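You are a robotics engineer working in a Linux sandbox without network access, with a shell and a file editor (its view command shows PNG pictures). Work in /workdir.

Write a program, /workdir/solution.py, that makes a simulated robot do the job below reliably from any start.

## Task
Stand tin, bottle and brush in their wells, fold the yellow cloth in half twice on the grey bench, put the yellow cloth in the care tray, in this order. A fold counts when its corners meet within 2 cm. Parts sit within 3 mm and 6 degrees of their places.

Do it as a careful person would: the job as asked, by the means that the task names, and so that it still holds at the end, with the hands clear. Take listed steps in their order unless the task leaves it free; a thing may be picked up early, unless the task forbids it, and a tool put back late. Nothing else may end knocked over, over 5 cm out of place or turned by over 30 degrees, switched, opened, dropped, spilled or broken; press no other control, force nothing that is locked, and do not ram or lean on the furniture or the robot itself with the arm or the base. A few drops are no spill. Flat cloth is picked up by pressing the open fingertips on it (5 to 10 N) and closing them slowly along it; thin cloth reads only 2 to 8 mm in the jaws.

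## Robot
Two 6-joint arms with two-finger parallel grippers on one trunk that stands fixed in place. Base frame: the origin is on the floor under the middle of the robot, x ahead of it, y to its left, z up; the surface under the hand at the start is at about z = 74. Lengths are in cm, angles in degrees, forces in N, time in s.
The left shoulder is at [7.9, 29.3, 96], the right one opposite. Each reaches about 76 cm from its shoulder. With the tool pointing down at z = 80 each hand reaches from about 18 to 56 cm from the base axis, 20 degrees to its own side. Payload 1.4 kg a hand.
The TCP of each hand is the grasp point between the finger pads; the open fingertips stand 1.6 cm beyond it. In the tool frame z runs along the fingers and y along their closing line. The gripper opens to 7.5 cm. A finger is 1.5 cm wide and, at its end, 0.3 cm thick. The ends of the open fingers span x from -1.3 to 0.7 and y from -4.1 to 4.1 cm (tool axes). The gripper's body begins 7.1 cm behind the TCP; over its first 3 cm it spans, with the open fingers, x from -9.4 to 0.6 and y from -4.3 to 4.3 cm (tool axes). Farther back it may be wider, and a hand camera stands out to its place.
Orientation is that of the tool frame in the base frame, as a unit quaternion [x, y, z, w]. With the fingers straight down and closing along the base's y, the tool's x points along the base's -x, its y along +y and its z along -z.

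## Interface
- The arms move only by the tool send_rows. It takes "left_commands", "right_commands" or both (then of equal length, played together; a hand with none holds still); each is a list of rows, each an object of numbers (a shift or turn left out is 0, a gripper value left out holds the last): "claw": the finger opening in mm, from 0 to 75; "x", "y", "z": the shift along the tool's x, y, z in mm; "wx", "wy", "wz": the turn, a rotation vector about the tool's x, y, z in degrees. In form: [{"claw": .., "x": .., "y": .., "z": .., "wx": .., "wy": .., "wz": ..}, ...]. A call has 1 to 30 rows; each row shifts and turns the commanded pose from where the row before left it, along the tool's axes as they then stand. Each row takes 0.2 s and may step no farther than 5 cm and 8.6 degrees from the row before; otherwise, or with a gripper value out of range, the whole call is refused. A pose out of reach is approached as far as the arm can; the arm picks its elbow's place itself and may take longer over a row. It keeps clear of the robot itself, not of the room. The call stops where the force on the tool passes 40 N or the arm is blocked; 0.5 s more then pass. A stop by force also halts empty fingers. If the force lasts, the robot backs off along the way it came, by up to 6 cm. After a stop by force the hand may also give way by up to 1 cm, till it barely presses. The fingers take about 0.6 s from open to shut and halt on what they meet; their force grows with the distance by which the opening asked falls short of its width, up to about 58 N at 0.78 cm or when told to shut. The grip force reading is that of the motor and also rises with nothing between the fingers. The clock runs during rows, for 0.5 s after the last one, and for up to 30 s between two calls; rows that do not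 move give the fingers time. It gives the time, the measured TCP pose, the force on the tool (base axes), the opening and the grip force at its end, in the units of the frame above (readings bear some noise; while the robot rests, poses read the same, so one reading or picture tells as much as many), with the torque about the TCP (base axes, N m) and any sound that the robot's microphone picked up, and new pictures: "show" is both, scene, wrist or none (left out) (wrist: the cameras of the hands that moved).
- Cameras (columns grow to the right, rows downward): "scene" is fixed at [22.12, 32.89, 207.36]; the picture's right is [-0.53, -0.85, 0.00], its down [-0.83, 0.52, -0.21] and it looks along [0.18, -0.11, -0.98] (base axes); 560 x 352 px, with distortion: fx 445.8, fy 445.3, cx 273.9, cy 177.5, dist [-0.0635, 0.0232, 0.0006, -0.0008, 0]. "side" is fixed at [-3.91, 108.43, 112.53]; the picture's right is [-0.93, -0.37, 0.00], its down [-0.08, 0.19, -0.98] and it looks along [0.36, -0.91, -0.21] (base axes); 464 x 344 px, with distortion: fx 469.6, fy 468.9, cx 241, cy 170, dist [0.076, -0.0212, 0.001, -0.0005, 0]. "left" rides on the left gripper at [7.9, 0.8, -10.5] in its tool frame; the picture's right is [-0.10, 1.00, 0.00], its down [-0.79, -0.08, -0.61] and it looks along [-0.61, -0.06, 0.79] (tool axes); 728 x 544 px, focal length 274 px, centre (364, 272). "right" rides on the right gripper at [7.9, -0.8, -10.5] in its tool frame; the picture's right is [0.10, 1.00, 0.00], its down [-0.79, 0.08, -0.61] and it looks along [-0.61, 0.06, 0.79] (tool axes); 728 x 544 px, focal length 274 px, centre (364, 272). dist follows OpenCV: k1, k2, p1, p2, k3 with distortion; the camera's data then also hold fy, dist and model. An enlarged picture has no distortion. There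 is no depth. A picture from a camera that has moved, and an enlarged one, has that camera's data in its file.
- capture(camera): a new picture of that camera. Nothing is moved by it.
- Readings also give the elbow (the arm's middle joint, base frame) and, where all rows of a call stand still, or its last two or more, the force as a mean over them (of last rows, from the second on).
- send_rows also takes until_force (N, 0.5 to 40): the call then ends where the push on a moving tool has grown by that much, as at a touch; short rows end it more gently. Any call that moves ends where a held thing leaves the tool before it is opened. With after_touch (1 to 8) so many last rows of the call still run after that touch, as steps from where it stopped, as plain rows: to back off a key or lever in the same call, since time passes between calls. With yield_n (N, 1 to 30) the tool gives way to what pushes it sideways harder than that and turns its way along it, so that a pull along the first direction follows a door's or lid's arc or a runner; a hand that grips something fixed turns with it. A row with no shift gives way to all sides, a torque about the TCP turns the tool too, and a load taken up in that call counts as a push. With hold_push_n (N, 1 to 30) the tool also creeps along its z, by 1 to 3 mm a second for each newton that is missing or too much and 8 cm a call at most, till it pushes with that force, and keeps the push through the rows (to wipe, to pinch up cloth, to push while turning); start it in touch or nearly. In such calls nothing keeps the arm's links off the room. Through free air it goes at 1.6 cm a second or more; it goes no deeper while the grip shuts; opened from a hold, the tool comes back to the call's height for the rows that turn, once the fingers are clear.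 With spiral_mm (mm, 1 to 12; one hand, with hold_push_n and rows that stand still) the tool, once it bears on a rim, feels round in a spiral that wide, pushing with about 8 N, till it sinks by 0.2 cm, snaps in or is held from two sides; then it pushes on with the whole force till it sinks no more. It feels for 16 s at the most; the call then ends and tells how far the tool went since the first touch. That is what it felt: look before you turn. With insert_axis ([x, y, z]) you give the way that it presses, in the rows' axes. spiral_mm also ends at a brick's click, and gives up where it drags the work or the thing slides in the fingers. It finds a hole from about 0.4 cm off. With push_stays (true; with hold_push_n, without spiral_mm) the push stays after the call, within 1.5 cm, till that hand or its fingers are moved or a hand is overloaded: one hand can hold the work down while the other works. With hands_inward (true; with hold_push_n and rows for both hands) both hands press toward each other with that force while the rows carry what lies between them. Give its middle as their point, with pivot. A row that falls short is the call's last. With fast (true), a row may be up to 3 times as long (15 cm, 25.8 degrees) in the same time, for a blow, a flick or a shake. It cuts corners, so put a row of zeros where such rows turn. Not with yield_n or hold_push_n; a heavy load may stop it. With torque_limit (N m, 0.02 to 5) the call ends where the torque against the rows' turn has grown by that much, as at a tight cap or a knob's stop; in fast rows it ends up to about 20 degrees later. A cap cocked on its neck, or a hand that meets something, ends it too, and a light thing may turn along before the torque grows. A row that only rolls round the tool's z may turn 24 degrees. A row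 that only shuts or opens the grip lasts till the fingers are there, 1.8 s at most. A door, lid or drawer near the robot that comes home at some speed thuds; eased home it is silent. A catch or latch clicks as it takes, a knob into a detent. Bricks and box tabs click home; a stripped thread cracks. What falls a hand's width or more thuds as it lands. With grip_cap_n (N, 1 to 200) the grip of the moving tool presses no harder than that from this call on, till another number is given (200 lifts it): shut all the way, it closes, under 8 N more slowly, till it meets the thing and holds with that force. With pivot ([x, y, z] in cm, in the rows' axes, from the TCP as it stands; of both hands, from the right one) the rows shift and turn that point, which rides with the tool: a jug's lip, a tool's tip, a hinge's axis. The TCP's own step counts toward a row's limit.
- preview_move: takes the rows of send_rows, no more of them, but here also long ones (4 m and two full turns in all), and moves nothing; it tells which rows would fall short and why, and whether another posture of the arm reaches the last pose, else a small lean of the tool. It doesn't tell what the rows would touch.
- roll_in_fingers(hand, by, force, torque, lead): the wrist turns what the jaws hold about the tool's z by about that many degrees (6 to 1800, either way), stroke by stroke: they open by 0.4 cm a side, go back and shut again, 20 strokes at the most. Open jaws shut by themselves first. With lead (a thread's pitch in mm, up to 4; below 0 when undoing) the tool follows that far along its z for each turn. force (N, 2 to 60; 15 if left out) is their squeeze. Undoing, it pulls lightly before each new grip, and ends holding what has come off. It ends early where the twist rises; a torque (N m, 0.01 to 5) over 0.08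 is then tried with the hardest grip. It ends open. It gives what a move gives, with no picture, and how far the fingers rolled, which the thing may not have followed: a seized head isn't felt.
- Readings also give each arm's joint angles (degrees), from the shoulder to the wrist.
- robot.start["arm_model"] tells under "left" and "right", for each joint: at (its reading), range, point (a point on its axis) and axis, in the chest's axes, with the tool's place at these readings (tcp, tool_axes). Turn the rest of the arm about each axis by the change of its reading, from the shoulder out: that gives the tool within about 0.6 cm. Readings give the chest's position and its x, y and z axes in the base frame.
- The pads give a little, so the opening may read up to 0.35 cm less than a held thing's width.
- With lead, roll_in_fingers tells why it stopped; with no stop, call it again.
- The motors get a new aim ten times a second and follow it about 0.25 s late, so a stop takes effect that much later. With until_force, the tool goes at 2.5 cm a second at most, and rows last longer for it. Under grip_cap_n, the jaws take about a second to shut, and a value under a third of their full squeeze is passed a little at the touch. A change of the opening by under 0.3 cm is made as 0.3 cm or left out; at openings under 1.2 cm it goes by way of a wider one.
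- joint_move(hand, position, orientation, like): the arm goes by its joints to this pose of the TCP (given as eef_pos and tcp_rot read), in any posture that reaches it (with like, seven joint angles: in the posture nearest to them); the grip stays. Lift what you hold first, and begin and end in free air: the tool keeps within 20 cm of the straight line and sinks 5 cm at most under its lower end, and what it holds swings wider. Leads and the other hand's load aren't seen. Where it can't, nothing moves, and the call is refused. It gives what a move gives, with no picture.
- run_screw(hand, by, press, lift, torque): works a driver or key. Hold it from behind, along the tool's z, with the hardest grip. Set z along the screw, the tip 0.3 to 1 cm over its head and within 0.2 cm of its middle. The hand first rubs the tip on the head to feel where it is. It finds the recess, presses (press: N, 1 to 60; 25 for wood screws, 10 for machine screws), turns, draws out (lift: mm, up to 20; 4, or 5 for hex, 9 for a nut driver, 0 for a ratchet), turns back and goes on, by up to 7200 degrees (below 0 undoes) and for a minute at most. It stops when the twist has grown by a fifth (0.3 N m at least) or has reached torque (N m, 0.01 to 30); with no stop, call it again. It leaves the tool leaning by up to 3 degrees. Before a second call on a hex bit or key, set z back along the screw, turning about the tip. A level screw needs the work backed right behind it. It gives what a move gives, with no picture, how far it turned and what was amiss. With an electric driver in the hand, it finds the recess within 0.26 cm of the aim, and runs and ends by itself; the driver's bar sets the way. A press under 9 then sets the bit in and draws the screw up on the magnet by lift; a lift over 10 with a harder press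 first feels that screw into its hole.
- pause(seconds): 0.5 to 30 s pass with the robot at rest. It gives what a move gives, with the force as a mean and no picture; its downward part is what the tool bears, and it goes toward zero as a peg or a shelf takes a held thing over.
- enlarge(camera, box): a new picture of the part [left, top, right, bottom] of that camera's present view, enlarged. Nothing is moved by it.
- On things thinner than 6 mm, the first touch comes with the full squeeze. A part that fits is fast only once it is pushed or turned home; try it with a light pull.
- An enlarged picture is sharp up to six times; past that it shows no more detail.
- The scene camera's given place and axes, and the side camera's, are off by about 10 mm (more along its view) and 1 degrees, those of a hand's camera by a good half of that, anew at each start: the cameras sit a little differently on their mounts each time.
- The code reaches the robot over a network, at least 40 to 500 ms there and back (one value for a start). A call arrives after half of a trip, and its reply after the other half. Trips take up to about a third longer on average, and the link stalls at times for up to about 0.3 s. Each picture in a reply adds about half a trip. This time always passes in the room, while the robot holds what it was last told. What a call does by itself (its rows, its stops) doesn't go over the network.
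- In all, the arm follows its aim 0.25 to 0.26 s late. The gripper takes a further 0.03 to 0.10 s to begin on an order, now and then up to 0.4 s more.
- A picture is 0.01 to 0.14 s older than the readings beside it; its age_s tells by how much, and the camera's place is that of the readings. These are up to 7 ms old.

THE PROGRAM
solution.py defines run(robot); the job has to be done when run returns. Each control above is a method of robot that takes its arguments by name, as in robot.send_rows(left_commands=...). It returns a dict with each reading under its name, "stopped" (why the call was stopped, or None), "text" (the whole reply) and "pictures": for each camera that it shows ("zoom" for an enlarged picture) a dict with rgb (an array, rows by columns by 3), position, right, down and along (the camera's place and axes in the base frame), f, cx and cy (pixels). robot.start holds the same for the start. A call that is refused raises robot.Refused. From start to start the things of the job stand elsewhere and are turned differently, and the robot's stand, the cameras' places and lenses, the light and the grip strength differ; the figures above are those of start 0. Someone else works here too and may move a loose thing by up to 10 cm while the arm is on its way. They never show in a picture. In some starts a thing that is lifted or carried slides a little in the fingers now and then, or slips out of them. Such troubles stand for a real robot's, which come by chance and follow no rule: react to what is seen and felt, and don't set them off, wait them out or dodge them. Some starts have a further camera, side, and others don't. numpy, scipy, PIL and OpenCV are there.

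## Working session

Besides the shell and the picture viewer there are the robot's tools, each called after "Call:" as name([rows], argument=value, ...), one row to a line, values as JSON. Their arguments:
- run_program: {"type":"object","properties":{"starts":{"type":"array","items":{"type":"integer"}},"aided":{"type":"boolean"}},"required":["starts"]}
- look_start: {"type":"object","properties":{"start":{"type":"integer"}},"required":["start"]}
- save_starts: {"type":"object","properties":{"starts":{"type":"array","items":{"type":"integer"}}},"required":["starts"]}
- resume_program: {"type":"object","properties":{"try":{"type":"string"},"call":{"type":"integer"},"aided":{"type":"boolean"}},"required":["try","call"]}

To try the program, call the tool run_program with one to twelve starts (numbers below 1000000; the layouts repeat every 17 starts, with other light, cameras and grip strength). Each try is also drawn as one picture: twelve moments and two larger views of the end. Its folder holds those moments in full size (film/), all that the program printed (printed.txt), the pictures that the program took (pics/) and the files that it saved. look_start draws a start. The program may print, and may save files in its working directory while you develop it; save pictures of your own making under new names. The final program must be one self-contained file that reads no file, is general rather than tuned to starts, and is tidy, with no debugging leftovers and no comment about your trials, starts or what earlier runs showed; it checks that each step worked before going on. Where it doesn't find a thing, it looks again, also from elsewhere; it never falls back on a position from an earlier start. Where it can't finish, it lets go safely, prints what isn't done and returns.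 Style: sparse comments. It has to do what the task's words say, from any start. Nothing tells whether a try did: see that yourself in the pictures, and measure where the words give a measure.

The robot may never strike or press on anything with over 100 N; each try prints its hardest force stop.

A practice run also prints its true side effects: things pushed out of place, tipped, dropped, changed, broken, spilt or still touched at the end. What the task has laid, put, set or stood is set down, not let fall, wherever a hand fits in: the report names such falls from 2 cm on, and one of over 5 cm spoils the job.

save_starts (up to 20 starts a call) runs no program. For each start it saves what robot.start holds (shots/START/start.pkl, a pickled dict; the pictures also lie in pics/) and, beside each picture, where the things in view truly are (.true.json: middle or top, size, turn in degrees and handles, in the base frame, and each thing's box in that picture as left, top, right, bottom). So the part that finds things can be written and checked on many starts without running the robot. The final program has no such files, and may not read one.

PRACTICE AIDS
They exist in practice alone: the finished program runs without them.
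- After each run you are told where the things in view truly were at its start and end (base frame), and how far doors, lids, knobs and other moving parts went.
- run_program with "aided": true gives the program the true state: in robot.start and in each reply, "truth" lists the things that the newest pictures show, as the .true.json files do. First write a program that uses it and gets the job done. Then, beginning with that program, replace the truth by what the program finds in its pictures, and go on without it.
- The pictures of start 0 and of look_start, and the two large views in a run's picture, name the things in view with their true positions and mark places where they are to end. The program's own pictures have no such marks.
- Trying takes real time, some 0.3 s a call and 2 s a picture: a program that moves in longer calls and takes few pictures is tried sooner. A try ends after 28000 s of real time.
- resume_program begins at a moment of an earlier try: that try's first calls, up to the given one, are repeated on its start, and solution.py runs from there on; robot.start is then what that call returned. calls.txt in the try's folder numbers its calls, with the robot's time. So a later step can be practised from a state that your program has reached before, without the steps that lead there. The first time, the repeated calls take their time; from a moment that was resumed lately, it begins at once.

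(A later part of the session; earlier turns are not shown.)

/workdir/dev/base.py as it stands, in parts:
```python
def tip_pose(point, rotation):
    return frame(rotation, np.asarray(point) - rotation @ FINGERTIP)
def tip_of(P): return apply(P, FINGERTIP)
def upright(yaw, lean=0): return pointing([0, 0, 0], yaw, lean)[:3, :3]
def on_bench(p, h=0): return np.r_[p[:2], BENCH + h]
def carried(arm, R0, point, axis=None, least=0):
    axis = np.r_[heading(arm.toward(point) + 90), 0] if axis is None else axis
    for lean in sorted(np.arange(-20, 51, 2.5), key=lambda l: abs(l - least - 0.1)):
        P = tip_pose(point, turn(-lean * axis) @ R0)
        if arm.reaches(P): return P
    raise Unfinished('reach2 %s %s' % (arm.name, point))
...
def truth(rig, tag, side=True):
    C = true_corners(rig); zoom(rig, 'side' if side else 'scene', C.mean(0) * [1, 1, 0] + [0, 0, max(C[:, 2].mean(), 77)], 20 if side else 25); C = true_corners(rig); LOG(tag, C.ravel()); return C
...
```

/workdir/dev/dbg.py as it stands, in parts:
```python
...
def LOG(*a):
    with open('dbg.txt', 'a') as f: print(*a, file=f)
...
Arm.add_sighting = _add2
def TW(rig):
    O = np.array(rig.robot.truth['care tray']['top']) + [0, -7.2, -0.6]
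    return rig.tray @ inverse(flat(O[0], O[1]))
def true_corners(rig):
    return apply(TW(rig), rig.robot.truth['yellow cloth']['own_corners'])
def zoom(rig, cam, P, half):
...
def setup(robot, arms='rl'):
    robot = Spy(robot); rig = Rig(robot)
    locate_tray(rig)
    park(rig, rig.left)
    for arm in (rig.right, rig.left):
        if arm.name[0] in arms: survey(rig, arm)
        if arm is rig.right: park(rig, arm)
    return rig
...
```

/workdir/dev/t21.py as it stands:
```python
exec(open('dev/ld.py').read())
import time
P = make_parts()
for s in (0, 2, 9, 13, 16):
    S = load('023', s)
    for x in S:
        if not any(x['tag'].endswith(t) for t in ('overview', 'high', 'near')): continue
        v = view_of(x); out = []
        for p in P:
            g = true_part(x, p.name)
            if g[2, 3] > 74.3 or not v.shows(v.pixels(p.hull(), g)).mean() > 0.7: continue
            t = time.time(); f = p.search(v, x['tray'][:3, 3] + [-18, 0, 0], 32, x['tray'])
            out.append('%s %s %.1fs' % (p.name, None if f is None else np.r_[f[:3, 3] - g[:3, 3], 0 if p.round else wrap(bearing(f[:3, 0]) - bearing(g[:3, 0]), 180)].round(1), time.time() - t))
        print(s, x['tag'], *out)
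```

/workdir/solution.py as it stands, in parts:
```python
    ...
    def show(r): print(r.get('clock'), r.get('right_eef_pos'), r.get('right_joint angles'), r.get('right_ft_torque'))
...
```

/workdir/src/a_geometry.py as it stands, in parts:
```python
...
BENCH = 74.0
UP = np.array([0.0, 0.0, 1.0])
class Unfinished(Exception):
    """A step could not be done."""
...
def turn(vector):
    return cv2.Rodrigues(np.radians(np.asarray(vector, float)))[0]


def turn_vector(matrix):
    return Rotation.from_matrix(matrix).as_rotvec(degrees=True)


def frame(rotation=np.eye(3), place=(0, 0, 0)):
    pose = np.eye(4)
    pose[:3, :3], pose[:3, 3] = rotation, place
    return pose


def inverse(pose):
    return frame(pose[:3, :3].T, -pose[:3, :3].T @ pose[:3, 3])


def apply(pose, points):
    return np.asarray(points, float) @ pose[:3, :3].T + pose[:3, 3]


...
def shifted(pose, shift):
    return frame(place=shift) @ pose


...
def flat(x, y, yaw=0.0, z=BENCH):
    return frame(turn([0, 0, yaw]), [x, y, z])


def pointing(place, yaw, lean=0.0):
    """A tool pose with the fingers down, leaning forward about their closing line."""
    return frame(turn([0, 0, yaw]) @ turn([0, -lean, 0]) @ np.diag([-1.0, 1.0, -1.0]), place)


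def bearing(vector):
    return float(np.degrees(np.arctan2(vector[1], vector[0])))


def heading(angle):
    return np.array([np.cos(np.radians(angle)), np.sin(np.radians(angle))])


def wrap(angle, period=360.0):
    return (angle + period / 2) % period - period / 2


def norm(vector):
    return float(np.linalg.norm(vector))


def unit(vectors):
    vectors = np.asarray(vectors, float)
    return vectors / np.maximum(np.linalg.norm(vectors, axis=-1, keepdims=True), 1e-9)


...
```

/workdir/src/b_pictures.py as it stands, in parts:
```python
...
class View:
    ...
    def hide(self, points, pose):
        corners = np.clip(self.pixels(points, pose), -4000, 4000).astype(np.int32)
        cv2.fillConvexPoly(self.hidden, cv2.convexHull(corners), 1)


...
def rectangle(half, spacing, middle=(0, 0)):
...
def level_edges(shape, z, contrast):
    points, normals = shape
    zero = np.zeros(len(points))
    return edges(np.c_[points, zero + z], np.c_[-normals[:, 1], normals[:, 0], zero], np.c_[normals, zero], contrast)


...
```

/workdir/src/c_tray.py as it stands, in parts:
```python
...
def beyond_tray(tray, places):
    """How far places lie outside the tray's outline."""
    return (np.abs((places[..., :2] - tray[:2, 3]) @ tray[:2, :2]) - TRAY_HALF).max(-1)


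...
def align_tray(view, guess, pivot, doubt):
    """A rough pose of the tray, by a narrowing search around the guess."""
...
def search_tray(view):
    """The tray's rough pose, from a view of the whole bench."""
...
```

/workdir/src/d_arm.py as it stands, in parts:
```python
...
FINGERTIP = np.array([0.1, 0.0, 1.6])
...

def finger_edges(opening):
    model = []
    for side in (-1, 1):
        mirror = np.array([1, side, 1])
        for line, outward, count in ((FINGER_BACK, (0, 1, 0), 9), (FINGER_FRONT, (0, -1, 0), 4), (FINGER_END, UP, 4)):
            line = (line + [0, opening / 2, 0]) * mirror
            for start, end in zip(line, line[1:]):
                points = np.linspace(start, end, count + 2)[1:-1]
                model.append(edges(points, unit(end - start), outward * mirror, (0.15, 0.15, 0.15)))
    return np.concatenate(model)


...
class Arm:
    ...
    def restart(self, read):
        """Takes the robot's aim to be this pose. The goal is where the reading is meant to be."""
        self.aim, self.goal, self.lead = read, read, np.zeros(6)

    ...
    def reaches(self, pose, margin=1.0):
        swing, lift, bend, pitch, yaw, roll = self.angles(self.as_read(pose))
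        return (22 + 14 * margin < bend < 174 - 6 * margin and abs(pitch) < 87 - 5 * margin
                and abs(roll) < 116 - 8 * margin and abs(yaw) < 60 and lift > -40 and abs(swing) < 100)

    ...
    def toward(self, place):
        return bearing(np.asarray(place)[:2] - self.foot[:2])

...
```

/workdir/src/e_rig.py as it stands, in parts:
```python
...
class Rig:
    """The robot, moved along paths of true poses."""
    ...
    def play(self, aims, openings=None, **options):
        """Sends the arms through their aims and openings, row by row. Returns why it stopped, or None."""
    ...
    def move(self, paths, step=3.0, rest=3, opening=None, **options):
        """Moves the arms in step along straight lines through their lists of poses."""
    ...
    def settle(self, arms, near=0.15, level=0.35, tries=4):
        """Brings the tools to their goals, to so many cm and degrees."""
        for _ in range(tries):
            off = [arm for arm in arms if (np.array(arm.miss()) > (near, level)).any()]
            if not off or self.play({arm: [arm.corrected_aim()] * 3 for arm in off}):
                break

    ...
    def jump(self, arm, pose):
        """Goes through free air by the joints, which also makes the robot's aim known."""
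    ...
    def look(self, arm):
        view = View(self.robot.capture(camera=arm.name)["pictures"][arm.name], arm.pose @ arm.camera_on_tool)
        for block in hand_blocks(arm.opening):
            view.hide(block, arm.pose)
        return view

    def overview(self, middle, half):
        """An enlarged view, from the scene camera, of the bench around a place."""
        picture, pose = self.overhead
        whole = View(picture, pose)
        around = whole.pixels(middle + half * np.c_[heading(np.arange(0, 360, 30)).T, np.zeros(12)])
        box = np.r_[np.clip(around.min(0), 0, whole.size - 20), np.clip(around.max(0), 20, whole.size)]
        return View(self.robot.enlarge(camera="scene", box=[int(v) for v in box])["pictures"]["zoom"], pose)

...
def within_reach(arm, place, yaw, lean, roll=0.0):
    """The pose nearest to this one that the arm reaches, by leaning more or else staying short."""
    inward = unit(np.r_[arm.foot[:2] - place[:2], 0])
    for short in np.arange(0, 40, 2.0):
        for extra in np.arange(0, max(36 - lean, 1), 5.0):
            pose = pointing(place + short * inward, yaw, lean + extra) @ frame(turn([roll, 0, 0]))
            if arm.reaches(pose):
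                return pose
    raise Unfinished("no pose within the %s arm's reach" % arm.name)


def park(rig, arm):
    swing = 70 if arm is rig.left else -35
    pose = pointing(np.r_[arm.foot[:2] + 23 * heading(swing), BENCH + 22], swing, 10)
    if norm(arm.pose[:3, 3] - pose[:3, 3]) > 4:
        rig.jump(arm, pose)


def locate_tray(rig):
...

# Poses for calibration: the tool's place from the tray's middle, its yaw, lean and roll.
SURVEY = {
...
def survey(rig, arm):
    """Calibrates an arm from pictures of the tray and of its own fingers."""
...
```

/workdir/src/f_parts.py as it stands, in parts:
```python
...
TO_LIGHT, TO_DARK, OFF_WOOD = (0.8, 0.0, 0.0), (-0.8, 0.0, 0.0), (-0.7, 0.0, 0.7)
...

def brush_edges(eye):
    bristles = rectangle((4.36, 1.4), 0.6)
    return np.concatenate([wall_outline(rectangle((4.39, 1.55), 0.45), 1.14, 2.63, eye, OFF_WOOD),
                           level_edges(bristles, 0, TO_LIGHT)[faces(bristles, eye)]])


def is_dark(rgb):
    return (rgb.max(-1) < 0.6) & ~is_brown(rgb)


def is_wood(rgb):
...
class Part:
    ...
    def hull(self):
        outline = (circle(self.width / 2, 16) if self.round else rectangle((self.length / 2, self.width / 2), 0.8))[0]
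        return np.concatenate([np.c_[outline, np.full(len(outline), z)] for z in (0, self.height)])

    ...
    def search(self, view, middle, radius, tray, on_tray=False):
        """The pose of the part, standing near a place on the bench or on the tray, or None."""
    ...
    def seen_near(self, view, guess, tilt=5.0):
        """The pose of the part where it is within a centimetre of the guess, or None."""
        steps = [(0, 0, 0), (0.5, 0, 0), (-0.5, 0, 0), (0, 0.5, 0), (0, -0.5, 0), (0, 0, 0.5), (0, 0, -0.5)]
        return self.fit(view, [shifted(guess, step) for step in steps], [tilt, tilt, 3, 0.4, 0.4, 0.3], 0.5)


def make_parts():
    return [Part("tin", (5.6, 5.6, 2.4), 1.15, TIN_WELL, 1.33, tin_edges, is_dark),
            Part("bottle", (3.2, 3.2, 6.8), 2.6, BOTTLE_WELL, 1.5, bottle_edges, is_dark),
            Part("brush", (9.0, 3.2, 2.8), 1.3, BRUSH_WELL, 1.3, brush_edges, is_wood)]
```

View /workdir/t.png

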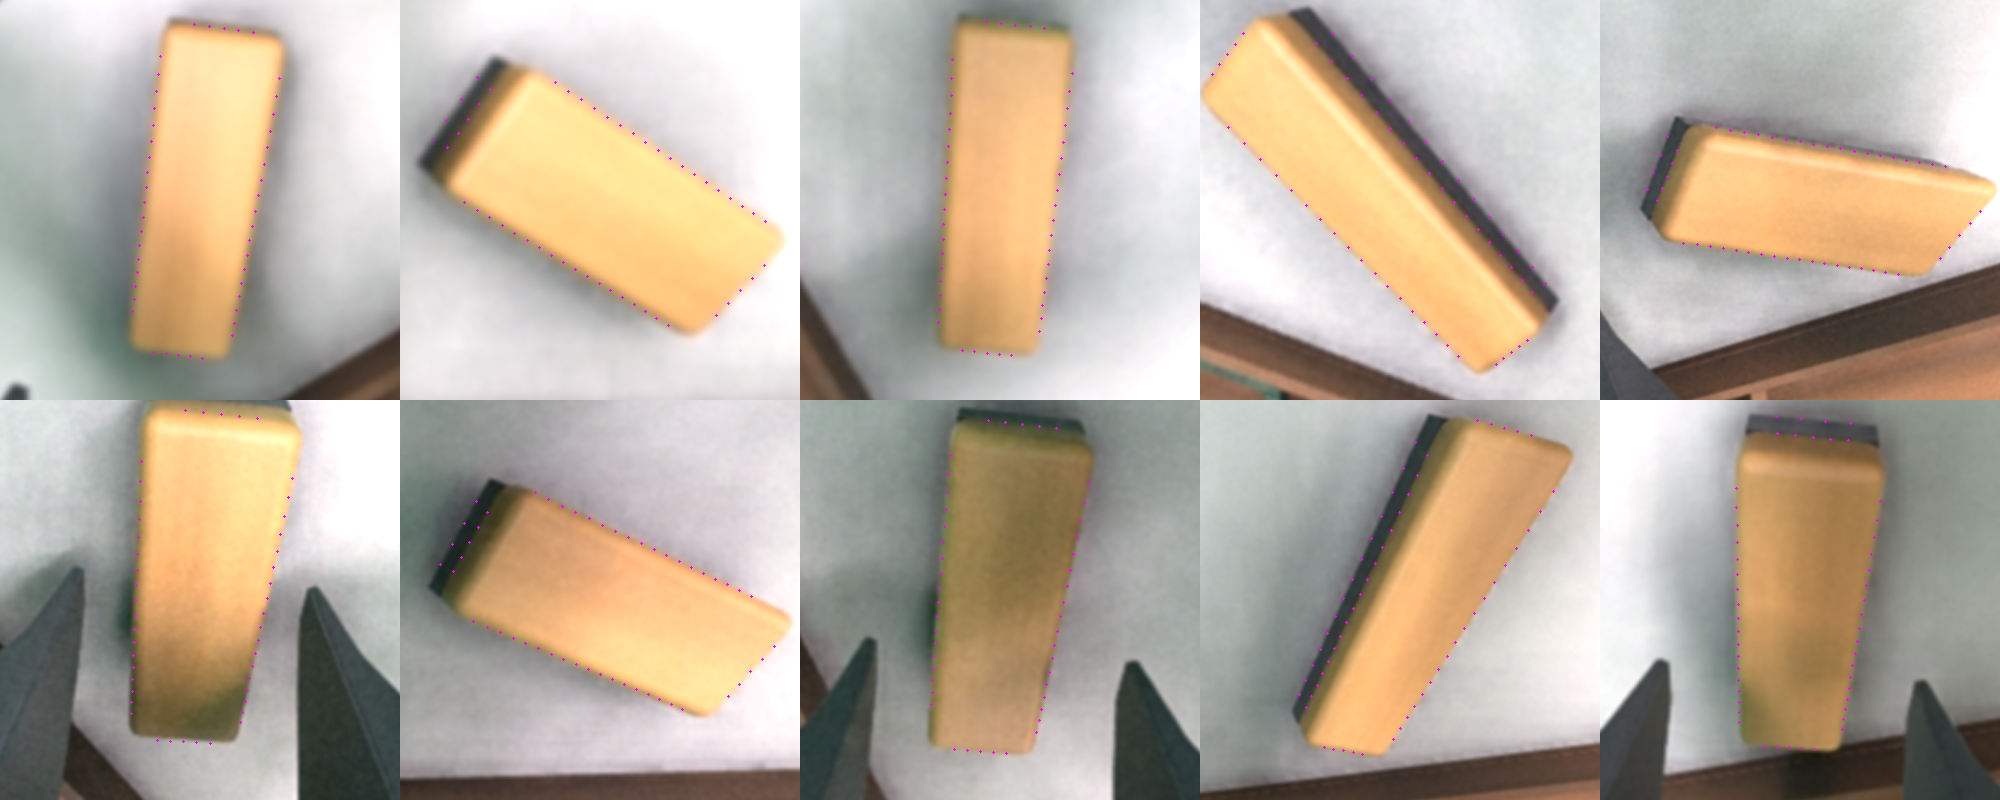

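```bash
cd /workdir; python3 - <<'E'
s=open('src/f_parts.py').read()
old=s[s.index('def brush_edges'):s.index('def is_dark')]
s=s.replace(old,'''def brush_edges(eye):
    core, normals = rectangle((4.06, 1.16), 0.45)
    ahead = ((eye[:2] - core) * normals).sum(1)
    out, up = 0.42 * unit(np.c_[np.full(len(core), eye[2] - 2), -ahead]).T
    wood = level_edges((core + out[:, None] * normals, normals), np.where(ahead > 0, 1.44, 2.28) + up, OFF_WOOD)
    feet, normals = rectangle((4.36, 1.44), 0.6)
    return np.r_[wood, level_edges((feet, normals), 0, TO_LIGHT)[((eye[:2] - feet) * normals).sum(1) > 0.3 * eye[2]]]


''')
open('src/f_parts.py','w').write(s)

s=open('src/d_arm.py').read()
s=s.replace('''def finger_edges(opening):''','''def tip_pose(point, rotation):
    """The tool pose that puts the middle of the fingertips at this point."""
    return frame(rotation, np.asarray(point) - rotation @ FINGERTIP)


def tip_of(pose):
    return apply(pose, FINGERTIP)


def finger_edges(opening):''')
open('src/d_arm.py','w').write(s)
s=open('src/a_geometry.py').read()
s=s.replace('''def pointing(place, yaw, lean=0.0):
    """A tool pose with the fingers down, leaning forward about their closing line."""
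    return frame(turn([0, 0, yaw]) @ turn([0, -lean, 0]) @ np.diag([-1.0, 1.0, -1.0]), place)
''','''def on_bench(point, height=0.0):
    return np.r_[point[:2], BENCH + height]


def pointing(yaw, lean=0.0):
    """The tool's rotation with the fingers down, leaning forward about their closing line."""
    return turn([0, 0, yaw]) @ turn([0, -lean, 0]) @ np.diag([-1.0, 1.0, -1.0])
''')
open('src/a_geometry.py','w').write(s)
s=open('src/e_rig.py').read()
s=s.replace("pose = pointing(place + short * inward, yaw, lean + extra) @ frame(turn([roll, 0, 0]))","pose = frame(pointing(yaw, lean + extra) @ turn([roll, 0, 0]), place + short * inward)")
s=s.replace("pose = pointing(np.r_[arm.foot[:2] + 23 * heading(swing), BENCH + 22], swing, 10)","pose = frame(pointing(swing, 10), np.r_[arm.foot[:2] + 23 * heading(swing), BENCH + 22])")
s=s.replace('''# Poses for calibration''','''def find_tray_again(rig):
    for arm in rig.arms:
        park(rig, arm)
    view = rig.overview(rig.tray[:3, 3], 35)
    fit = Fit(view, search_tray(view), tray_edges, [0.3, 0.3, 3, 1, 1, 0.2], (9, 6, 4, 3, 3))
    if fit.share < 0.3:
        raise Unfinished("the tray was not found")
    rig.tray = flat(*fit.pose[:2, 3], bearing(fit.pose[:3, 0]))


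def tray_in(rig, view):
    """The tray's pose as a hand's camera sees it from close by, or None."""
    eye = apply(inverse(rig.tray), view.pose[:3, 3])
    fit = Fit(view, rig.tray, tray_edges, [0.7, 0.7, 1, 0.5, 0.5, 0.3], (12, 8, 5, 3, 3), eye)
    if fit.share < 0.6:
        guess = align_tray(view, rig.tray, np.zeros(3), np.array([0.2, 0.2, 3, 1, 1, 0.1]))
        fit = Fit(view, guess, tray_edges, [0.7, 0.7, 1, 0.5, 0.5, 0.3], (12, 8, 5, 3, 3), eye)
    if fit.hits < 40 or fit.share < 0.5:
        return None
    rig.tray = flat(*fit.pose[:2, 3], bearing(fit.pose[:3, 0]))
    return fit.pose


# Poses for calibration''')
open('src/e_rig.py','w').write(s)
s=open('dev/base.py').read()
s=s[s.index('def upright'):].replace("def upright(yaw, lean=0): return pointing([0, 0, 0], yaw, lean)[:3, :3]","upright = pointing")
s=s.replace("def on_bench(p, h=0): return np.r_[p[:2], BENCH + h]\n","")
open('dev/base.py','w').write(s)
s=open('dev/dbg.py').read()
s=s.replace('''def TW(rig):
    O = np.array(rig.robot.truth['care tray']['top']) + [0, -7.2, -0.6]
    return rig.tray @ inverse(flat(O[0], O[1]))''','''def TW(rig):
    if not hasattr(rig, 'TW'):
        O = np.array(rig.robot.truth['care tray']['top']) + [0, -7.2, -0.6]
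        rig.TW = rig.tray @ inverse(flat(O[0], O[1]))
    return rig.TW''').replace("    locate_tray(rig)\n","    locate_tray(rig)\n    if robot.truth: TW(rig)\n")
open('dev/dbg.py','w').write(s)
E
cat > src/g_handling.py <<'E'
# ---------------------------------------------------------------- standing the parts in their wells

SAFE_HEIGHT, CARRY_HEIGHT, HOVER, SPARE_OPENING = 10.0, 3.6, 0.5, 1.9
LOOKOUTS = [(-20, 0), (-20, 16), (-18, -15), (-6, -8), (-6, 10), (-26, 6), (4, -18)]


def spot(rig, view, part, middle, radius):
    for on_tray in (False, True):
        pose = part.search(view, middle, radius, rig.tray, on_tray)
        if pose is not None:
            return pose
    return None


def find_part(rig, part, parts):
    arm = rig.right
    for x, y in LOOKOUTS:
        place = rig.tray[:3, 3] + [x, y, 20]
        place[0] = max(place[0], 29)
        rig.jump(arm, within_reach(arm, place, arm.toward(place) / 2, 5))
        view = rig.look(arm)
        for other in parts:
            if other.pose is None:
                other.pose = spot(rig, view, other, place, 30)
        if part.pose is not None:
            return
    raise Unfinished("the %s was not found standing" % part.name)


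def pose_at_well(rig, part):
    """The yaw and the least lean with which the hand reaches the part's well."""
    well = rig.tray @ part.seat
    yaw = rig.right.toward(well[:3, 3])
    if not part.round:
        yaw += wrap(bearing(well[:3, 0]) - yaw, 180)
    for lean in range(5, 41, 5):
        poses = [tip_pose(well[:3, 3] + (part.grip + height) * UP, pointing(yaw, lean)) for height in (-0.5, 5)]
        if all(map(rig.right.reaches, poses)):
            return yaw, lean
    raise Unfinished("the %s's well is out of reach" % part.name)


def room_for_hand(rig, pose, part, parts):
    """The least distance from the open fingers and the camera to the tray and the other parts."""
    half = (part.width + SPARE_OPENING) / 2
    hand = apply(pose, [[x, side * (half + 0.4), z] for x, z in ((0.7, 1.6), (-0.8, 1.6), (-2, 0)) for side in (-1, 1)]
                 + [[x, y, -9.5] for x in (7, 10) for y in (-3, 0, 2)])
    room = [np.maximum(np.abs(beyond_tray(rig.tray, hand) + 0.3) - 0.3, hand[:, 2] - BENCH - TRAY_TOP).min()]
    for other in parts:
        if other is not part and other.pose is not None:
            local = apply(inverse(other.pose), hand)
            local[:, 0] = np.maximum(np.abs(local[:, 0]) - (other.length - other.width) / 2, 0)
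            room.append(np.maximum(np.hypot(*local[:, :2].T) - other.width / 2, local[:, 2] - other.height).min())
    return min(room)


def grip_pose(rig, part, parts):
    arm, middle = rig.right, apply(part.pose, part.grip * UP)
    lean, natural = pose_at_well(rig, part)[1], arm.toward(middle)
    yaws = natural + np.arange(-90, 91, 10) if part.round else bearing(part.pose[:3, 0]) + np.array([0, 180])
    options = [(abs(wrap(yaw - natural)) / 100 + extra / 5, tip_pose(middle, pointing(yaw, lean + extra)))
               for yaw in yaws for extra in (0, 5, 10, 20) if lean + extra <= 40]
    options = [(cost - 3 * min(room_for_hand(rig, pose, part, parts), 1.2), pose) for cost, pose in options
               if arm.reaches(pose) and arm.reaches(shifted(pose, 5 * UP), 0.3)]
    if not options:
        raise Unfinished("the %s is out of reach" % part.name)
    return min(options, key=lambda option: option[0])[1]


def raised(arm, pose, height):
    """The pose with the fingertips at this height, leaning outward as far as the arm needs."""
    return carried(arm, pose[:3, :3], on_bench(tip_of(pose), height))


def go_above(rig, arm, pose):
    """Brings an empty hand above a pose, by a way that passes over everything on the bench."""
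    if tip_of(arm.pose)[2] < BENCH + SAFE_HEIGHT - 1:
        rig.move({arm: [raised(arm, arm.pose, SAFE_HEIGHT)]}, step=2.0)
    if norm(tip_of(arm.pose) - tip_of(pose)) > 22 or norm(turn_vector(arm.pose[:3, :3].T @ pose[:3, :3])) > 40:
        rig.jump(arm, raised(arm, pose, SAFE_HEIGHT + 5))
    rig.move({arm: [raised(arm, pose, SAFE_HEIGHT)]})


def pick_up(rig, part, parts):
    """Grips the part where it stands. Returns its pose in the tool's frame, or None if it must be tried anew."""
    arm, grip = rig.right, grip_pose(rig, part, parts)
    go_above(rig, arm, grip)
    for height in (part.height - part.grip + 1.3, 0):
        rig.move({arm: [shifted(grip, height * UP)]}, step=1.5, opening=part.width + SPARE_OPENING)
        rig.settle([arm])
        view, before = rig.look(arm), part.pose
        part.pose = part.seen_near(view, before)
        if part.pose is None:
            part.pose = spot(rig, view, part, before[:3, 3], 15)
        if part.pose is None or norm(part.pose[:3, 3] - before[:3, 3]) > 1.5:
            return None
        spin = 0 if part.round else wrap(bearing(part.pose[:3, 0]) - bearing(before[:3, 0]), 180)
        grip = tip_pose(apply(part.pose, part.grip * UP), turn([0, 0, spin]) @ grip[:3, :3])
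    if norm(tip_of(arm.pose) - tip_of(grip)) > 0.3:
        rig.move({arm: [grip]})
        rig.settle([arm])
    rig.grip([arm], [0] * 7, grip_cap_n=40)
    held = part.seen_near(rig.look(arm), part.pose) if holds(arm, part) else None
    return None if held is None else inverse(arm.pose) @ held


def holds(arm, part):
    return abs(arm.opening - part.width + 0.1) < 0.5


def in_well(part, pose, tray):
    """The pose that a part would have in its well, turned no more than is needed."""
    well = tray @ part.seat
    yaw = bearing((inverse(well) @ pose)[:3, 0])
    return well @ flat(0, 0, yaw if part.round else 180 * round(yaw / 180), 0)


def is_seated(part, pose, tray):
    outline = part.hull()[:len(part.hull()) // 2]
    off = apply(inverse(in_well(part, pose, tray)) @ pose, outline) - outline
    return off[:, 2].max() < 0.6 * part.depth and off[:, 2].mean() < 0.3 and np.hypot(*off[:, :2].T).max() < 0.5


def look_at_well(rig, part, guess, parts):
    """The poses of the part and of the tray in one picture; None for what isn't seen."""
    view = rig.look(rig.right)
    pose = part.seen_near(view, guess)
    for other in parts:
        if other.pose is not None:
            view.hide(1.05 * other.hull(), guess if other is part else other.pose)
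    return pose, tray_in(rig, view)


def carry_to_well(rig, part, held):
    arm, well = rig.right, rig.tray @ part.seat
    yaw, lean = pose_at_well(rig, part)
    over = tip_pose(well[:3, 3], pointing(yaw, lean))
    over = shifted(in_well(part, over @ held, rig.tray) @ inverse(held), (CARRY_HEIGHT - TRAY_FLOOR) * UP)
    path = [shifted(arm.pose, (BENCH + CARRY_HEIGHT - (arm.pose @ held)[2, 3]) * UP)]
    if not part.round and beyond_tray(rig.tray, arm.pose[:3, 3]) > 0:
        path.append(shifted(over, -13 * rig.tray[:3, 0]))
    for pose in path + [over]:
        if rig.move({arm: [pose]}, step=2.0, rest=1) or not holds(arm, part):
            return False
    return True


def lower_into_well(rig, part, held, parts):
    """Sets the held part down in its well. Returns whether it is seen there."""
    arm, pose, tray = rig.right, rig.right.pose @ held, rig.tray
    for attempt in range(4):
        for step in range(4):
            seat = in_well(part, pose, tray)
            hover = shifted(seat, (part.depth + HOVER) * UP)
            if step > 0 and norm((pose - hover)[:2, 3]) < 0.1 and norm((pose - hover)[:3, :3]) < 0.05:
                break
            if step == 0 and pose[2, 3] < hover[2, 3] - 0.2:
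                rig.move({arm: [shifted(arm.pose, (hover[2, 3] - pose[2, 3]) * UP)]}, step=0.6)
            rig.move({arm: [hover @ inverse(held)]}, step=1.0)
            rig.settle([arm], 0.08)
            pose, tray = look_at_well(rig, part, arm.pose @ held, parts)
            if pose is None or tray is None or not holds(arm, part):
                return False
            held = inverse(arm.pose) @ pose
        down = shifted(in_well(part, pose, tray), -0.3 * UP) @ inverse(held)
        rig.move({arm: [down]}, step=0.4)
        for feel in (False, True):
            if feel:
                rig.play({arm: [arm.aim] * 5}, hold_push_n=8, spiral_mm=5, insert_axis=(-UP @ arm.aim[:3, :3]).tolist())
                arm.restart(arm.read)
            pose, tray = look_at_well(rig, part, arm.pose @ held, parts)
            if pose is None or tray is None or not holds(arm, part):
                return False
            held = inverse(arm.pose) @ pose
            if is_seated(part, pose, tray):
                return True
    return False


def let_part_go(rig, part):
    arm = rig.right
    rig.grip([arm], [part.width + 1.2] * 3)
    rig.move({arm: [shifted(arm.pose, (part.height - part.grip + 1.5) * UP)]}, step=1.0)


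def stand_in_well(rig, part, parts):
    arm = rig.right
    for attempt in range(8):
        if part.pose is None:
            find_part(rig, part, parts)
        held = pick_up(rig, part, parts)
        if held is not None and carry_to_well(rig, part, held) and lower_into_well(rig, part, held, parts):
            part.pose = arm.pose @ held
            let_part_go(rig, part)
            part.pose, tray = look_at_well(rig, part, in_well(part, part.pose, rig.tray), parts)
            if part.pose is not None and tray is not None and is_seated(part, part.pose, tray):
                return
        elif held is not None:
            raise Unfinished("lost")
        rig.grip([arm], [part.width + SPARE_OPENING] * 2)
        rig.move({arm: [raised(arm, arm.pose, SAFE_HEIGHT)]}, step=1.5)
    raise Unfinished("the %s could not be stood in its well" % part.name)


E
python3 - <<'E'
s=open('/workdir/src/e_rig.py').read()
s=s.replace('''def park(rig, arm):''','''def carried(arm, rotation, point):
    """The pose with the fingertips at this point that leans least from this rotation to be in reach."""
    axis = np.r_[heading(arm.toward(point) + 90), 0]
    for margin in (1.0, 0.2):
        for lean in sorted(np.arange(-20, 51, 2.5), key=lambda lean: abs(lean - 0.1)):
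            pose = tip_pose(point, turn(-lean * axis) @ rotation)
            if arm.reaches(pose, margin):
                return pose
    raise Unfinished("a place is out of the %s arm's reach" % arm.name)


def park(rig, arm):''')
open('/workdir/src/e_rig.py','w').write(s)
E
cat > dev/p2.py <<'E'
NAMES = dict(tin='green wax tin', bottle='leather cream bottle', brush='wooden polishing brush')
SHOTS = []; RIG = []
def true_part(rig, p):
    t = rig.robot.truth[NAMES[p.name]]; c = apply(TW(rig), t['centre'])
    return flat(c[0], c[1], t['yaw'] + 90 + bearing(TW(rig)[:3, 0]), c[2] - p.height / 2), t.get('tilt')
def true_tray(rig):
    t = rig.robot.truth['care tray']; return TW(rig) @ flat(*t['top'][:2], t['yaw'] + 90) @ flat(0, -7.2, 0, 0)
_look = Rig.look
def _look2(rig, arm):
    view = _look(rig, arm); T = TW(rig)
    SHOTS.append(dict(n=rig.robot.n, tag=arm.name, cam=view.pose, tool=arm.pose, read=arm.read, opening=arm.opening, tray=rig.tray, TW=T, truth=dict(rig.robot.truth)))
    _pk.dump(SHOTS, open('shots.pkl', 'wb')); return view
Rig.look = _look2
def traced(name, show=lambda *a: ''):
    f = globals()[name]
    def g(*a, **k):
        r = f(*a, **k); LOG(name.upper(), show(r, *a)); return r
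    globals()[name] = g
def _err(rig, p, pose):
    g, tilt = true_part(rig, p); return None if pose is None else (pose[:3, 3] - g[:3, 3]).round(2)
def _well(r, rig, p, guess, parts):
    g, tilt = true_part(rig, p); tr = (inverse(true_tray(rig) @ p.seat) @ g)[:3, 3]
    if r[0] is None or r[1] is None: return '%s MISSING %s %s true %s tilt %s' % (p.name, r[0] is None, r[1] is None, tr, tilt)
    m = inverse(r[1] @ p.seat) @ r[0]; return '%s seen %s tilt %.1f true %s tilt %s err %s seated %s' % (p.name, m[:3, 3], np.degrees(np.arccos(m[2, 2])), tr, tilt, m[:3, 3] - tr, is_seated(p, *r))
traced('look_at_well', _well)
traced('spot', lambda r, rig, v, p, *a: '%s %s' % (p.name, _err(rig, p, r)))
traced('pick_up', lambda r, rig, p, *a: '%s %s w %.2f' % (p.name, None if r is None else _err(rig, p, rig.right.pose @ r), rig.right.opening))
traced('carry_to_well', lambda r, rig, p, *a: '%s %s' % (p.name, r))
traced('lower_into_well', lambda r, rig, p, *a: '%s %s' % (p.name, r))
@guarded
def run(robot):
    rig = setup(robot, ''); survey(rig, rig.right); parts = make_parts()
    for p in parts: stand_in_well(rig, p, parts)
    LOG('DONE', [((inverse(true_tray(rig) @ p.seat) @ true_part(rig, p)[0])[:3, 3].round(1).tolist(), true_part(rig, p)[1]) for p in parts], (true_tray(rig) - rig.TW @ flat(*(np.array([t for t in robot.start['truth'] if t['name'] == 'care tray'][0]['top'][:2]) + [0, -7.2])))[:2, 3])
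E
dev/build.sh dev/dbg.py dev/p2.py; python3 -c "import solution"; sed -i "s/\[-18, 0, 0\], 32, x/[-18, 0, 0], 32, x/" dev/t21.py; python3 dev/t21.py | sed 's/  */ /g' | grep -E 'None'
```

```text
0 overview tin None 1.1s bottle [-0. -0.1 0. 0. ] 1.2s brush [-0.1 -0.2 -0. 1.1] 0.7s
0 bottle high bottle None 0.5s brush None 0.4s
13 overview tin None 1.2s bottle [ 0. -0.3 0. 0. ] 1.4s brush [-0. -0.3 -0. -1.4] 0.7s
16 overview tin None 0.5s bottle [-0.1 -0.3 0. 0. ] 0.6s brush [-0.2 -0.2 -0. 0.4] 0.6s
```

Call:
run_program(starts=[1,3,4,5,6,7,8,10,11,12,13,14], aided=true)

```text
start 1: the program ran to its end; ended at 170 s after 132 calls; force stops 0; side effects: ck brush is still touched; picture: runs/025_start1/film.png
truly, at the start (base frame, cm): green wax tin middle [38.7, -9.0, 75.2], turned -86.0 degrees; wooden polishing brush middle [40.3, -30.0, 75.4], turned 2.0 degrees; leather cream bottle middle [38.3, -39.3, 77.4], turned -66.0 degrees; yellow cloth middle [53.2, 15.3, 74.1], its own corners [[37.3, 30.7, 74.1], [37.8, 0.5, 74.1], [68.2, 0.4, 74.1], [67.6, 30.7, 74.1]], 100% lying open; grey bench top [73.7, -9.7, 74.0], turned -90.0 degrees; care tray top [57.5, -17.0, 74.6], turned -90.0 degrees; wooden care tray middle [57.5, -24.2, 75.2], turned -90.0 degrees
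truly, at the end (base frame, cm): green wax tin middle [63.1, -34.7, 75.8], turned -123.0 degrees; wooden polishing brush middle [53.4, -31.7, 76.7], turned 90.0 degrees; leather cream bottle middle [53.5, -38.3, 78.0], turned -61.0 degrees; yellow cloth middle [53.2, 15.3, 74.1], its own corners [[37.3, 30.7, 74.1], [37.8, 0.5, 74.1], [68.2, 0.4, 74.1], [67.6, 30.7, 74.1]], 100% lying open; grey bench top [73.7, -9.7, 74.0], turned -90.0 degrees; care tray top [57.5, -17.0, 74.6], turned -90.0 degrees; wooden care tray middle [57.5, -24.2, 75.2], turned -90.0 degrees; glue brush middle [14.2, 70.6, 76.3], turned -170.0 degrees; white charger middle [27.7, 81.8, 86.6], turned -90.0 degrees; glue-caked board middle [-8.3, 79.6, 77.0], turned -179.0 degrees

start 3: the program ran to its end; ended at 306 s after 220 calls; force stops 0; side effects: none; picture: runs/025_start3/film.png
truly, at the start (base frame, cm): green wax tin middle [37.1, -15.5, 75.2], turned -101.0 degrees; wooden polishing brush middle [39.1, -28.6, 75.4], turned -126.0 degrees; leather cream bottle middle [42.6, -36.1, 77.4], turned -73.0 degrees; yellow cloth middle [54.0, 18.8, 74.1], its own corners [[37.0, 33.1, 74.1], [39.7, 2.9, 74.1], [70.0, 5.0, 74.1], [67.3, 35.2, 74.1]], 100% lying open; grey bench top [73.7, -9.7, 74.0], turned -90.0 degrees; care tray top [57.5, -17.0, 74.6], turned -90.0 degrees; wooden care tray middle [57.5, -24.2, 75.2], turned -90.0 degrees
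truly, at the end (base frame, cm): green wax tin middle [63.2, -34.8, 75.8], turned -128.0 degrees; wooden polishing brush middle [39.5, -28.5, 75.4], turned -127.0 degrees; leather cream bottle middle [53.4, -38.2, 78.0], turned -72.0 degrees; yellow cloth middle [54.0, 18.8, 74.1], its own corners [[37.0, 33.1, 74.1], [39.7, 2.9, 74.1], [70.0, 5.0, 74.1], [67.3, 35.2, 74.1]], 100% lying open; grey bench top [73.7, -9.7, 74.0], turned -90.0 degrees; care tray top [57.5, -17.0, 74.6], turned -90.0 degrees; wooden care tray middle [57.5, -24.2, 75.2], turned -90.0 degrees; glue brush middle [14.2, 70.6, 76.3], turned -170.0 degrees; white charger middle [27.7, 81.8, 86.6], turned -90.0 degrees; crusted glue pot middle [-8.1, 79.6, 81.3], turned 180.0 degrees; glue-caked board middle [-8.3, 79.6, 77.0], turned -179.0 degrees

start 4: the program ran to its end; ended at 346 s after 240 calls; force stops 0; side effects: none; picture: runs/025_start4/film.png
truly, at the start (base frame, cm): green wax tin middle [39.8, -11.7, 75.2], turned -80.0 degrees; wooden polishing brush middle [40.3, -25.4, 75.4], turned -136.0 degrees; leather cream bottle middle [42.4, -36.7, 77.4], turned -73.0 degrees; yellow cloth middle [53.2, 19.4, 74.1], its own corners [[37.5, 35.1, 74.1], [37.6, 4.8, 74.1], [67.9, 4.3, 74.1], [67.9, 34.5, 74.1]], 100% lying open; grey bench top [73.7, -9.7, 74.0], turned -90.0 degrees; care tray top [57.5, -17.0, 74.6], turned -90.0 degrees; wooden care tray middle [57.5, -24.2, 75.2], turned -90.0 degrees
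truly, at the end (base frame, cm): green wax tin middle [63.3, -34.8, 75.8], turned -116.0 degrees; wooden polishing brush middle [40.7, -25.2, 75.4], turned -132.0 degrees; leather cream bottle middle [53.4, -38.2, 78.0], turned -73.0 degrees; yellow cloth middle [53.2, 19.4, 74.1], its own corners [[37.5, 35.1, 74.1], [37.6, 4.8, 74.1], [67.9, 4.3, 74.1], [67.9, 34.5, 74.1]], 100% lying open; grey bench top [73.7, -9.7, 74.0], turned -90.0 degrees; care tray top [57.5, -17.0, 74.6], turned -90.0 degrees; wooden care tray middle [57.5, -24.2, 75.2], turned -90.0 degrees; glue brush middle [14.2, 70.6, 76.3], turned -170.0 degrees; white charger middle [27.7, 81.8, 86.6], turned -90.0 degrees; crusted glue pot middle [-8.1, 79.6, 81.3], turned 180.0 degrees; glue-caked board middle [-8.3, 79.6, 77.0], turned -179.0 degrees

start 5: the program ran to its end; ended at 127 s after 93 calls; force stops 0; side effects: ck cream is still touched; picture: runs/025_start5/film.png
truly, at the start (base frame, cm): green wax tin middle [39.3, -16.3, 75.2], turned -105.0 degrees; wooden polishing brush middle [40.0, -29.9, 75.4], turned 47.0 degrees; leather cream bottle middle [40.9, -39.4, 77.4], turned -84.0 degrees; yellow cloth middle [54.2, 11.4, 74.1], its own corners [[38.5, 27.0, 74.1], [38.6, -3.2, 74.1], [69.0, -3.7, 74.1], [68.9, 26.6, 74.1]], 100% lying open; grey bench top [73.7, -9.7, 74.0], turned -90.0 degrees; care tray top [57.5, -17.0, 74.6], turned -90.0 degrees
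truly, at the end (base frame, cm): green wax tin middle [68.2, -33.3, 75.8], turned -124.0 degrees; wooden polishing brush middle [40.0, -29.9, 75.4], turned 47.0 degrees; leather cream bottle middle [51.1, -38.3, 77.7], turned -80.0 degrees; yellow cloth middle [54.2, 11.4, 74.1], its own corners [[38.5, 27.0, 74.1], [38.6, -3.2, 74.1], [69.0, -3.7, 74.1], [68.9, 26.6, 74.1]], 100% lying open; grey bench top [73.7, -9.7, 74.0], turned -90.0 degrees; care tray top [60.1, -16.6, 74.6], turned -82.0 degrees; wooden care tray middle [61.1, -23.7, 75.2], turned -82.0 degrees; glue brush middle [14.2, 70.6, 76.3], turned -170.0 degrees; white charger middle [27.7, 81.8, 86.6], turned -90.0 degrees; crusted glue pot middle [-8.1, 79.6, 81.3], turned 180.0 degrees; glue-caked board middle [-8.3, 79.6, 77.0], turned -179.0 degrees

start 6: the program ran to its end; ended at 154 s after 115 calls; force stops 0; side effects: ck brush is still touched; picture: runs/025_start6/film.png
truly, at the start (base frame, cm): green wax tin middle [35.3, -5.2, 75.2], turned -113.0 degrees; wooden polishing brush middle [34.1, -18.5, 75.4], turned -114.0 degrees; leather cream bottle middle [36.0, -28.0, 77.4], turned -86.0 degrees; yellow cloth middle [53.0, 25.0, 74.1], its own corners [[33.6, 35.8, 74.1], [42.0, 6.7, 74.1], [71.3, 14.5, 74.1], [63.0, 43.6, 74.1]], 100% lying open; grey bench top [68.8, 0.3, 74.0], turned -90.0 degrees; care tray top [52.5, -7.0, 74.6], turned -90.0 degrees; wooden care tray middle [52.5, -14.2, 75.2], turned -90.0 degrees
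truly, at the end (base frame, cm): green wax tin middle [58.1, -24.7, 75.8], turned -146.0 degrees; wooden polishing brush middle [48.5, -21.6, 77.0], turned -90.0 degrees; leather cream bottle middle [48.5, -28.3, 78.0], turned -88.0 degrees; yellow cloth middle [53.0, 25.0, 74.1], its own corners [[33.6, 35.8, 74.1], [42.0, 6.7, 74.1], [71.3, 14.5, 74.1], [63.0, 43.6, 74.1]], 100% lying open; grey bench top [68.8, 0.3, 74.0], turned -90.0 degrees; care tray top [52.5, -7.0, 74.6], turned -90.0 degrees; wooden care tray middle [52.5, -14.2, 75.2], turned -90.0 degrees

start 7: the program ran to its end; ended at 42 s after 38 calls; force stops 0; side effects: none; picture: runs/025_start7/film.png
truly, at the start (base frame, cm): green wax tin middle [39.6, -16.5, 75.2], turned -90.0 degrees; wooden polishing brush middle [39.1, -28.1, 75.4], turned 129.0 degrees; leather cream bottle middle [39.2, -36.9, 77.4], turned -101.0 degrees; yellow cloth middle [55.9, 14.1, 74.1], its own corners [[36.8, 25.4, 74.1], [44.4, -3.9, 74.1], [74.0, 3.2, 74.1], [66.4, 32.5, 74.1]], 100% lying open; grey bench top [73.7, -9.7, 74.0], turned -90.0 degrees; care tray top [57.5, -17.0, 74.6], turned -90.0 degrees
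truly, at the end (base frame, cm): green wax tin middle [40.1, -15.3, 75.2], turned -98.0 degrees; wooden polishing brush middle [39.1, -28.1, 75.4], turned 129.0 degrees; leather cream bottle middle [39.2, -36.9, 77.4], turned -101.0 degrees; yellow cloth middle [55.9, 14.1, 74.1], its own corners [[36.8, 25.4, 74.1], [44.4, -3.9, 74.1], [74.0, 3.2, 74.1], [66.4, 32.5, 74.1]], 100% lying open; grey bench top [73.7, -9.7, 74.0], turned -90.0 degrees; care tray top [57.5, -17.0, 74.6], turned -90.0 degrees; wooden care tray middle [57.5, -24.2, 75.2], turned -90.0 degrees; glue brush middle [14.2, 70.6, 76.3], turned -170.0 degrees; white charger middle [27.7, 81.8, 86.6], turned -90.0 degrees; crusted glue pot middle [-8.1, 79.6, 81.3], turned 180.0 degrees; glue-caked board middle [-8.3, 79.6, 77.0], turned -179.0 degrees

start 8: the program ran to its end; ended at 68 s after 47 calls; force stops 0; side effects: ck tray is still touched; ck wax is still touched; picture: runs/025_start8/film.png
truly, at the start (base frame, cm): green wax tin middle [38.9, -13.2, 75.2], turned -73.0 degrees; wooden polishing brush middle [37.7, -28.7, 75.4], turned -7.0 degrees; leather cream bottle middle [41.9, -38.1, 77.4], turned -104.0 degrees; yellow cloth middle [50.4, 15.3, 74.1], its own corners [[33.3, 29.5, 74.1], [36.2, -0.6, 74.1], [66.5, 1.6, 74.1], [63.7, 31.7, 74.1]], 100% lying open; grey bench top [73.7, -9.7, 74.0], turned -90.0 degrees; care tray top [57.5, -17.0, 74.6], turned -90.0 degrees; wooden care tray middle [57.5, -24.2, 75.2], turned -90.0 degrees
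truly, at the end (base frame, cm): green wax tin middle [63.1, -34.8, 75.8], turned -104.0 degrees; wooden polishing brush middle [37.7, -28.7, 75.4], turned -7.0 degrees; leather cream bottle middle [41.9, -38.1, 77.4], turned -104.0 degrees; yellow cloth middle [50.4, 15.3, 74.1], its own corners [[33.3, 29.5, 74.1], [36.2, -0.6, 74.1], [66.5, 1.6, 74.1], [63.7, 31.7, 74.1]], 100% lying open; grey bench top [73.7, -9.7, 74.0], turned -90.0 degrees; care tray top [57.5, -17.0, 74.6], turned -90.0 degrees; wooden care tray middle [57.5, -24.2, 75.2], turned -90.0 degrees

start 10: the program ran to its end; ended at 291 s after 211 calls; force stops 0; side effects: none; picture: runs/025_start10/film.png
truly, at the start (base frame, cm): green wax tin middle [32.2, -11.1, 75.2], turned -94.0 degrees; wooden polishing brush middle [33.9, -24.1, 75.4], turned 65.0 degrees; leather cream bottle middle [33.9, -32.2, 77.4], turned -118.0 degrees; yellow cloth middle [47.7, 21.5, 74.1], its own corners [[38.1, 41.4, 74.1], [28.2, 12.8, 74.1], [56.7, 2.4, 74.1], [66.6, 31.0, 74.1]], 100% lying open; grey bench top [68.7, -4.7, 74.0], turned -90.0 degrees; care tray top [52.5, -12.0, 74.6], turned -90.0 degrees; wooden care tray middle [52.5, -19.2, 75.2], turned -90.0 degrees
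truly, at the end (base frame, cm): green wax tin middle [58.1, -29.7, 75.8], turned -126.0 degrees; wooden polishing brush middle [34.1, -24.1, 75.4], turned 66.0 degrees; leather cream bottle middle [48.4, -33.2, 78.0], turned -117.0 degrees; yellow cloth middle [47.7, 21.5, 74.1], its own corners [[38.1, 41.4, 74.1], [28.2, 12.8, 74.1], [56.7, 2.4, 74.1], [66.6, 31.0, 74.1]], 100% lying open; grey bench top [68.7, -4.7, 74.0], turned -90.0 degrees; care tray top [52.5, -12.0, 74.6], turned -90.0 degrees; wooden care tray middle [52.5, -19.2, 75.2], turned -90.0 degrees
truly, parts that move: brown mailer front wall turns from 90 (shut) to 0 (open) degrees: 0 at the start, 0 to 0 on the way, 0 at the end

start 11: the program ran to its end; ended at 187 s after 142 calls; force stops 0; side effects: ck brush is still touched; picture: runs/025_start11/film.png
truly, at the start (base frame, cm): green wax tin middle [40.8, -14.8, 75.2], turned -110.0 degrees; wooden polishing brush middle [39.9, -28.7, 75.4], turned -38.0 degrees; leather cream bottle middle [39.5, -38.2, 77.4], turned -64.0 degrees; yellow cloth middle [56.2, 13.7, 74.1], its own corners [[39.7, 28.5, 74.1], [41.4, -1.7, 74.1], [71.8, -0.5, 74.1], [70.0, 29.7, 74.1]], 100% lying open; grey bench top [73.7, -9.7, 74.0], turned -90.0 degrees; care tray top [57.5, -17.0, 74.6], turned -90.0 degrees; wooden care tray middle [57.5, -24.2, 75.2], turned -90.0 degrees
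truly, at the end (base frame, cm): green wax tin middle [63.1, -34.7, 75.8], turned -138.0 degrees; wooden polishing brush middle [53.7, -31.8, 76.9], turned -90.0 degrees; leather cream bottle middle [53.4, -38.3, 78.0], turned -61.0 degrees; yellow cloth middle [56.2, 13.7, 74.1], its own corners [[39.7, 28.5, 74.1], [41.4, -1.7, 74.1], [71.8, -0.5, 74.1], [70.0, 29.7, 74.1]], 100% lying open; grey bench top [73.7, -9.7, 74.0], turned -90.0 degrees; care tray top [57.5, -17.0, 74.6], turned -90.0 degrees; wooden care tray middle [57.5, -24.2, 75.2], turned -90.0 degrees; glue brush middle [14.2, 70.6, 76.3], turned -170.0 degrees; white charger middle [27.7, 81.8, 86.6], turned -90.0 degrees; crusted glue pot middle [-8.1, 79.6, 81.3], turned 180.0 degrees; glue-caked board middle [-8.3, 79.6, 77.0], turned -179.0 degrees

start 12: the program ran to its end; ended at 168 s after 125 calls; force stops 0; side effects: ck brush is still touched; picture: runs/025_start12/film.png
truly, at the start (base frame, cm): green wax tin middle [28.6, -11.1, 75.2], turned -91.0 degrees; wooden polishing brush middle [27.0, -20.4, 75.4], turned -164.0 degrees; leather cream bottle middle [27.4, -34.0, 77.4], turned -68.0 degrees; yellow cloth middle [40.5, 13.2, 74.1], its own corners [[24.7, 28.8, 74.1], [25.0, -1.5, 74.1], [55.3, -1.8, 74.1], [55.1, 28.5, 74.1]], 100% lying open; grey bench top [63.7, -9.7, 74.0], turned -90.0 degrees; care tray top [47.5, -17.0, 74.6], turned -90.0 degrees; wooden care tray middle [47.5, -24.2, 75.2], turned -90.0 degrees
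truly, at the end (base frame, cm): green wax tin middle [53.1, -34.8, 75.8], turned -132.0 degrees; wooden polishing brush middle [43.2, -31.6, 76.9], turned 90.0 degrees; leather cream bottle middle [43.3, -38.3, 78.0], turned -73.0 degrees; yellow cloth middle [40.5, 13.2, 74.1], its own corners [[24.7, 28.8, 74.1], [25.0, -1.5, 74.1], [55.3, -1.8, 74.1], [55.1, 28.5, 74.1]], 100% lying open; grey bench top [63.7, -9.7, 74.0], turned -90.0 degrees; care tray top [47.4, -17.0, 74.6], turned -90.0 degrees; wooden care tray middle [47.4, -24.2, 75.2], turned -90.0 degrees; white charger middle [17.7, 81.8, 86.6], turned -90.0 degrees

start 13: the program ran to its end; ended at 156 s after 111 calls; force stops 0; side effects: ck brush is still touched; picture: runs/025_start13/film.png
truly, at the start (base frame, cm): green wax tin middle [22.8, -9.5, 75.2], turned -77.0 degrees; wooden polishing brush middle [25.7, -21.7, 75.4], turned -22.0 degrees; leather cream bottle middle [27.9, -33.0, 77.4], turned -72.0 degrees; yellow cloth middle [41.5, 23.7, 74.1], its own corners [[33.1, 44.2, 74.1], [21.5, 16.2, 74.1], [49.3, 4.1, 74.1], [60.9, 31.9, 74.1]], 100% lying open; grey bench top [58.7, -4.7, 74.0], turned -90.0 degrees; care tray top [42.5, -12.0, 74.6], turned -90.0 degrees; wooden care tray middle [42.5, -19.2, 75.2], turned -90.0 degrees
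truly, at the end (base frame, cm): green wax tin middle [48.1, -29.8, 75.8], turned -128.0 degrees; wooden polishing brush middle [38.3, -26.5, 76.9], turned -90.0 degrees; leather cream bottle middle [38.4, -33.3, 78.0], turned -71.0 degrees; yellow cloth middle [41.5, 23.7, 74.1], its own corners [[33.1, 44.2, 74.1], [21.5, 16.2, 74.1], [49.3, 4.1, 74.1], [60.9, 31.9, 74.1]], 100% lying open; grey bench top [58.7, -4.7, 74.0], turned -90.0 degrees; care tray top [42.5, -12.0, 74.6], turned -90.0 degrees; wooden care tray middle [42.5, -19.2, 75.2], turned -90.0 degrees

start 14: the program ran to its end; ended at 156 s after 98 calls; force stops 0; side effects: ck brush is still touched; picture: runs/025_start14/film.png
truly, at the start (base frame, cm): green wax tin middle [34.4, -5.9, 75.2], turned -117.0 degrees; wooden polishing brush middle [36.1, -17.8, 75.4], turned -19.0 degrees; leather cream bottle middle [37.7, -32.2, 77.4], turned -96.0 degrees; yellow cloth middle [48.2, 19.6, 74.1], its own corners [[31.8, 34.5, 74.1], [33.3, 4.3, 74.1], [63.7, 5.2, 74.1], [62.1, 35.5, 74.1]], 100% lying open; grey bench top [68.7, -4.7, 74.0], turned -90.0 degrees; care tray top [52.5, -12.0, 74.6], turned -90.0 degrees; wooden care tray middle [52.5, -19.2, 75.2], turned -90.0 degrees
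truly, at the end (base frame, cm): green wax tin middle [57.9, -29.7, 75.8], turned -158.0 degrees; wooden polishing brush middle [48.4, -26.7, 77.0], turned -90.0 degrees; leather cream bottle middle [48.3, -33.3, 78.0], turned -97.0 degrees; yellow cloth middle [48.2, 19.6, 74.1], its own corners [[31.8, 34.5, 74.1], [33.3, 4.3, 74.1], [63.7, 5.2, 74.1], [62.1, 35.5, 74.1]], 100% lying open; grey bench top [68.7, -4.7, 74.0], turned -90.0 degrees; care tray top [52.4, -12.0, 74.6], turned -90.0 degrees; wooden care tray middle [52.4, -19.2, 75.2], turned -90.0 degrees; glue brush middle [9.2, 75.6, 76.3], turned -170.0 degrees; white charger middle [22.7, 86.8, 86.6], turned -90.0 degrees
```

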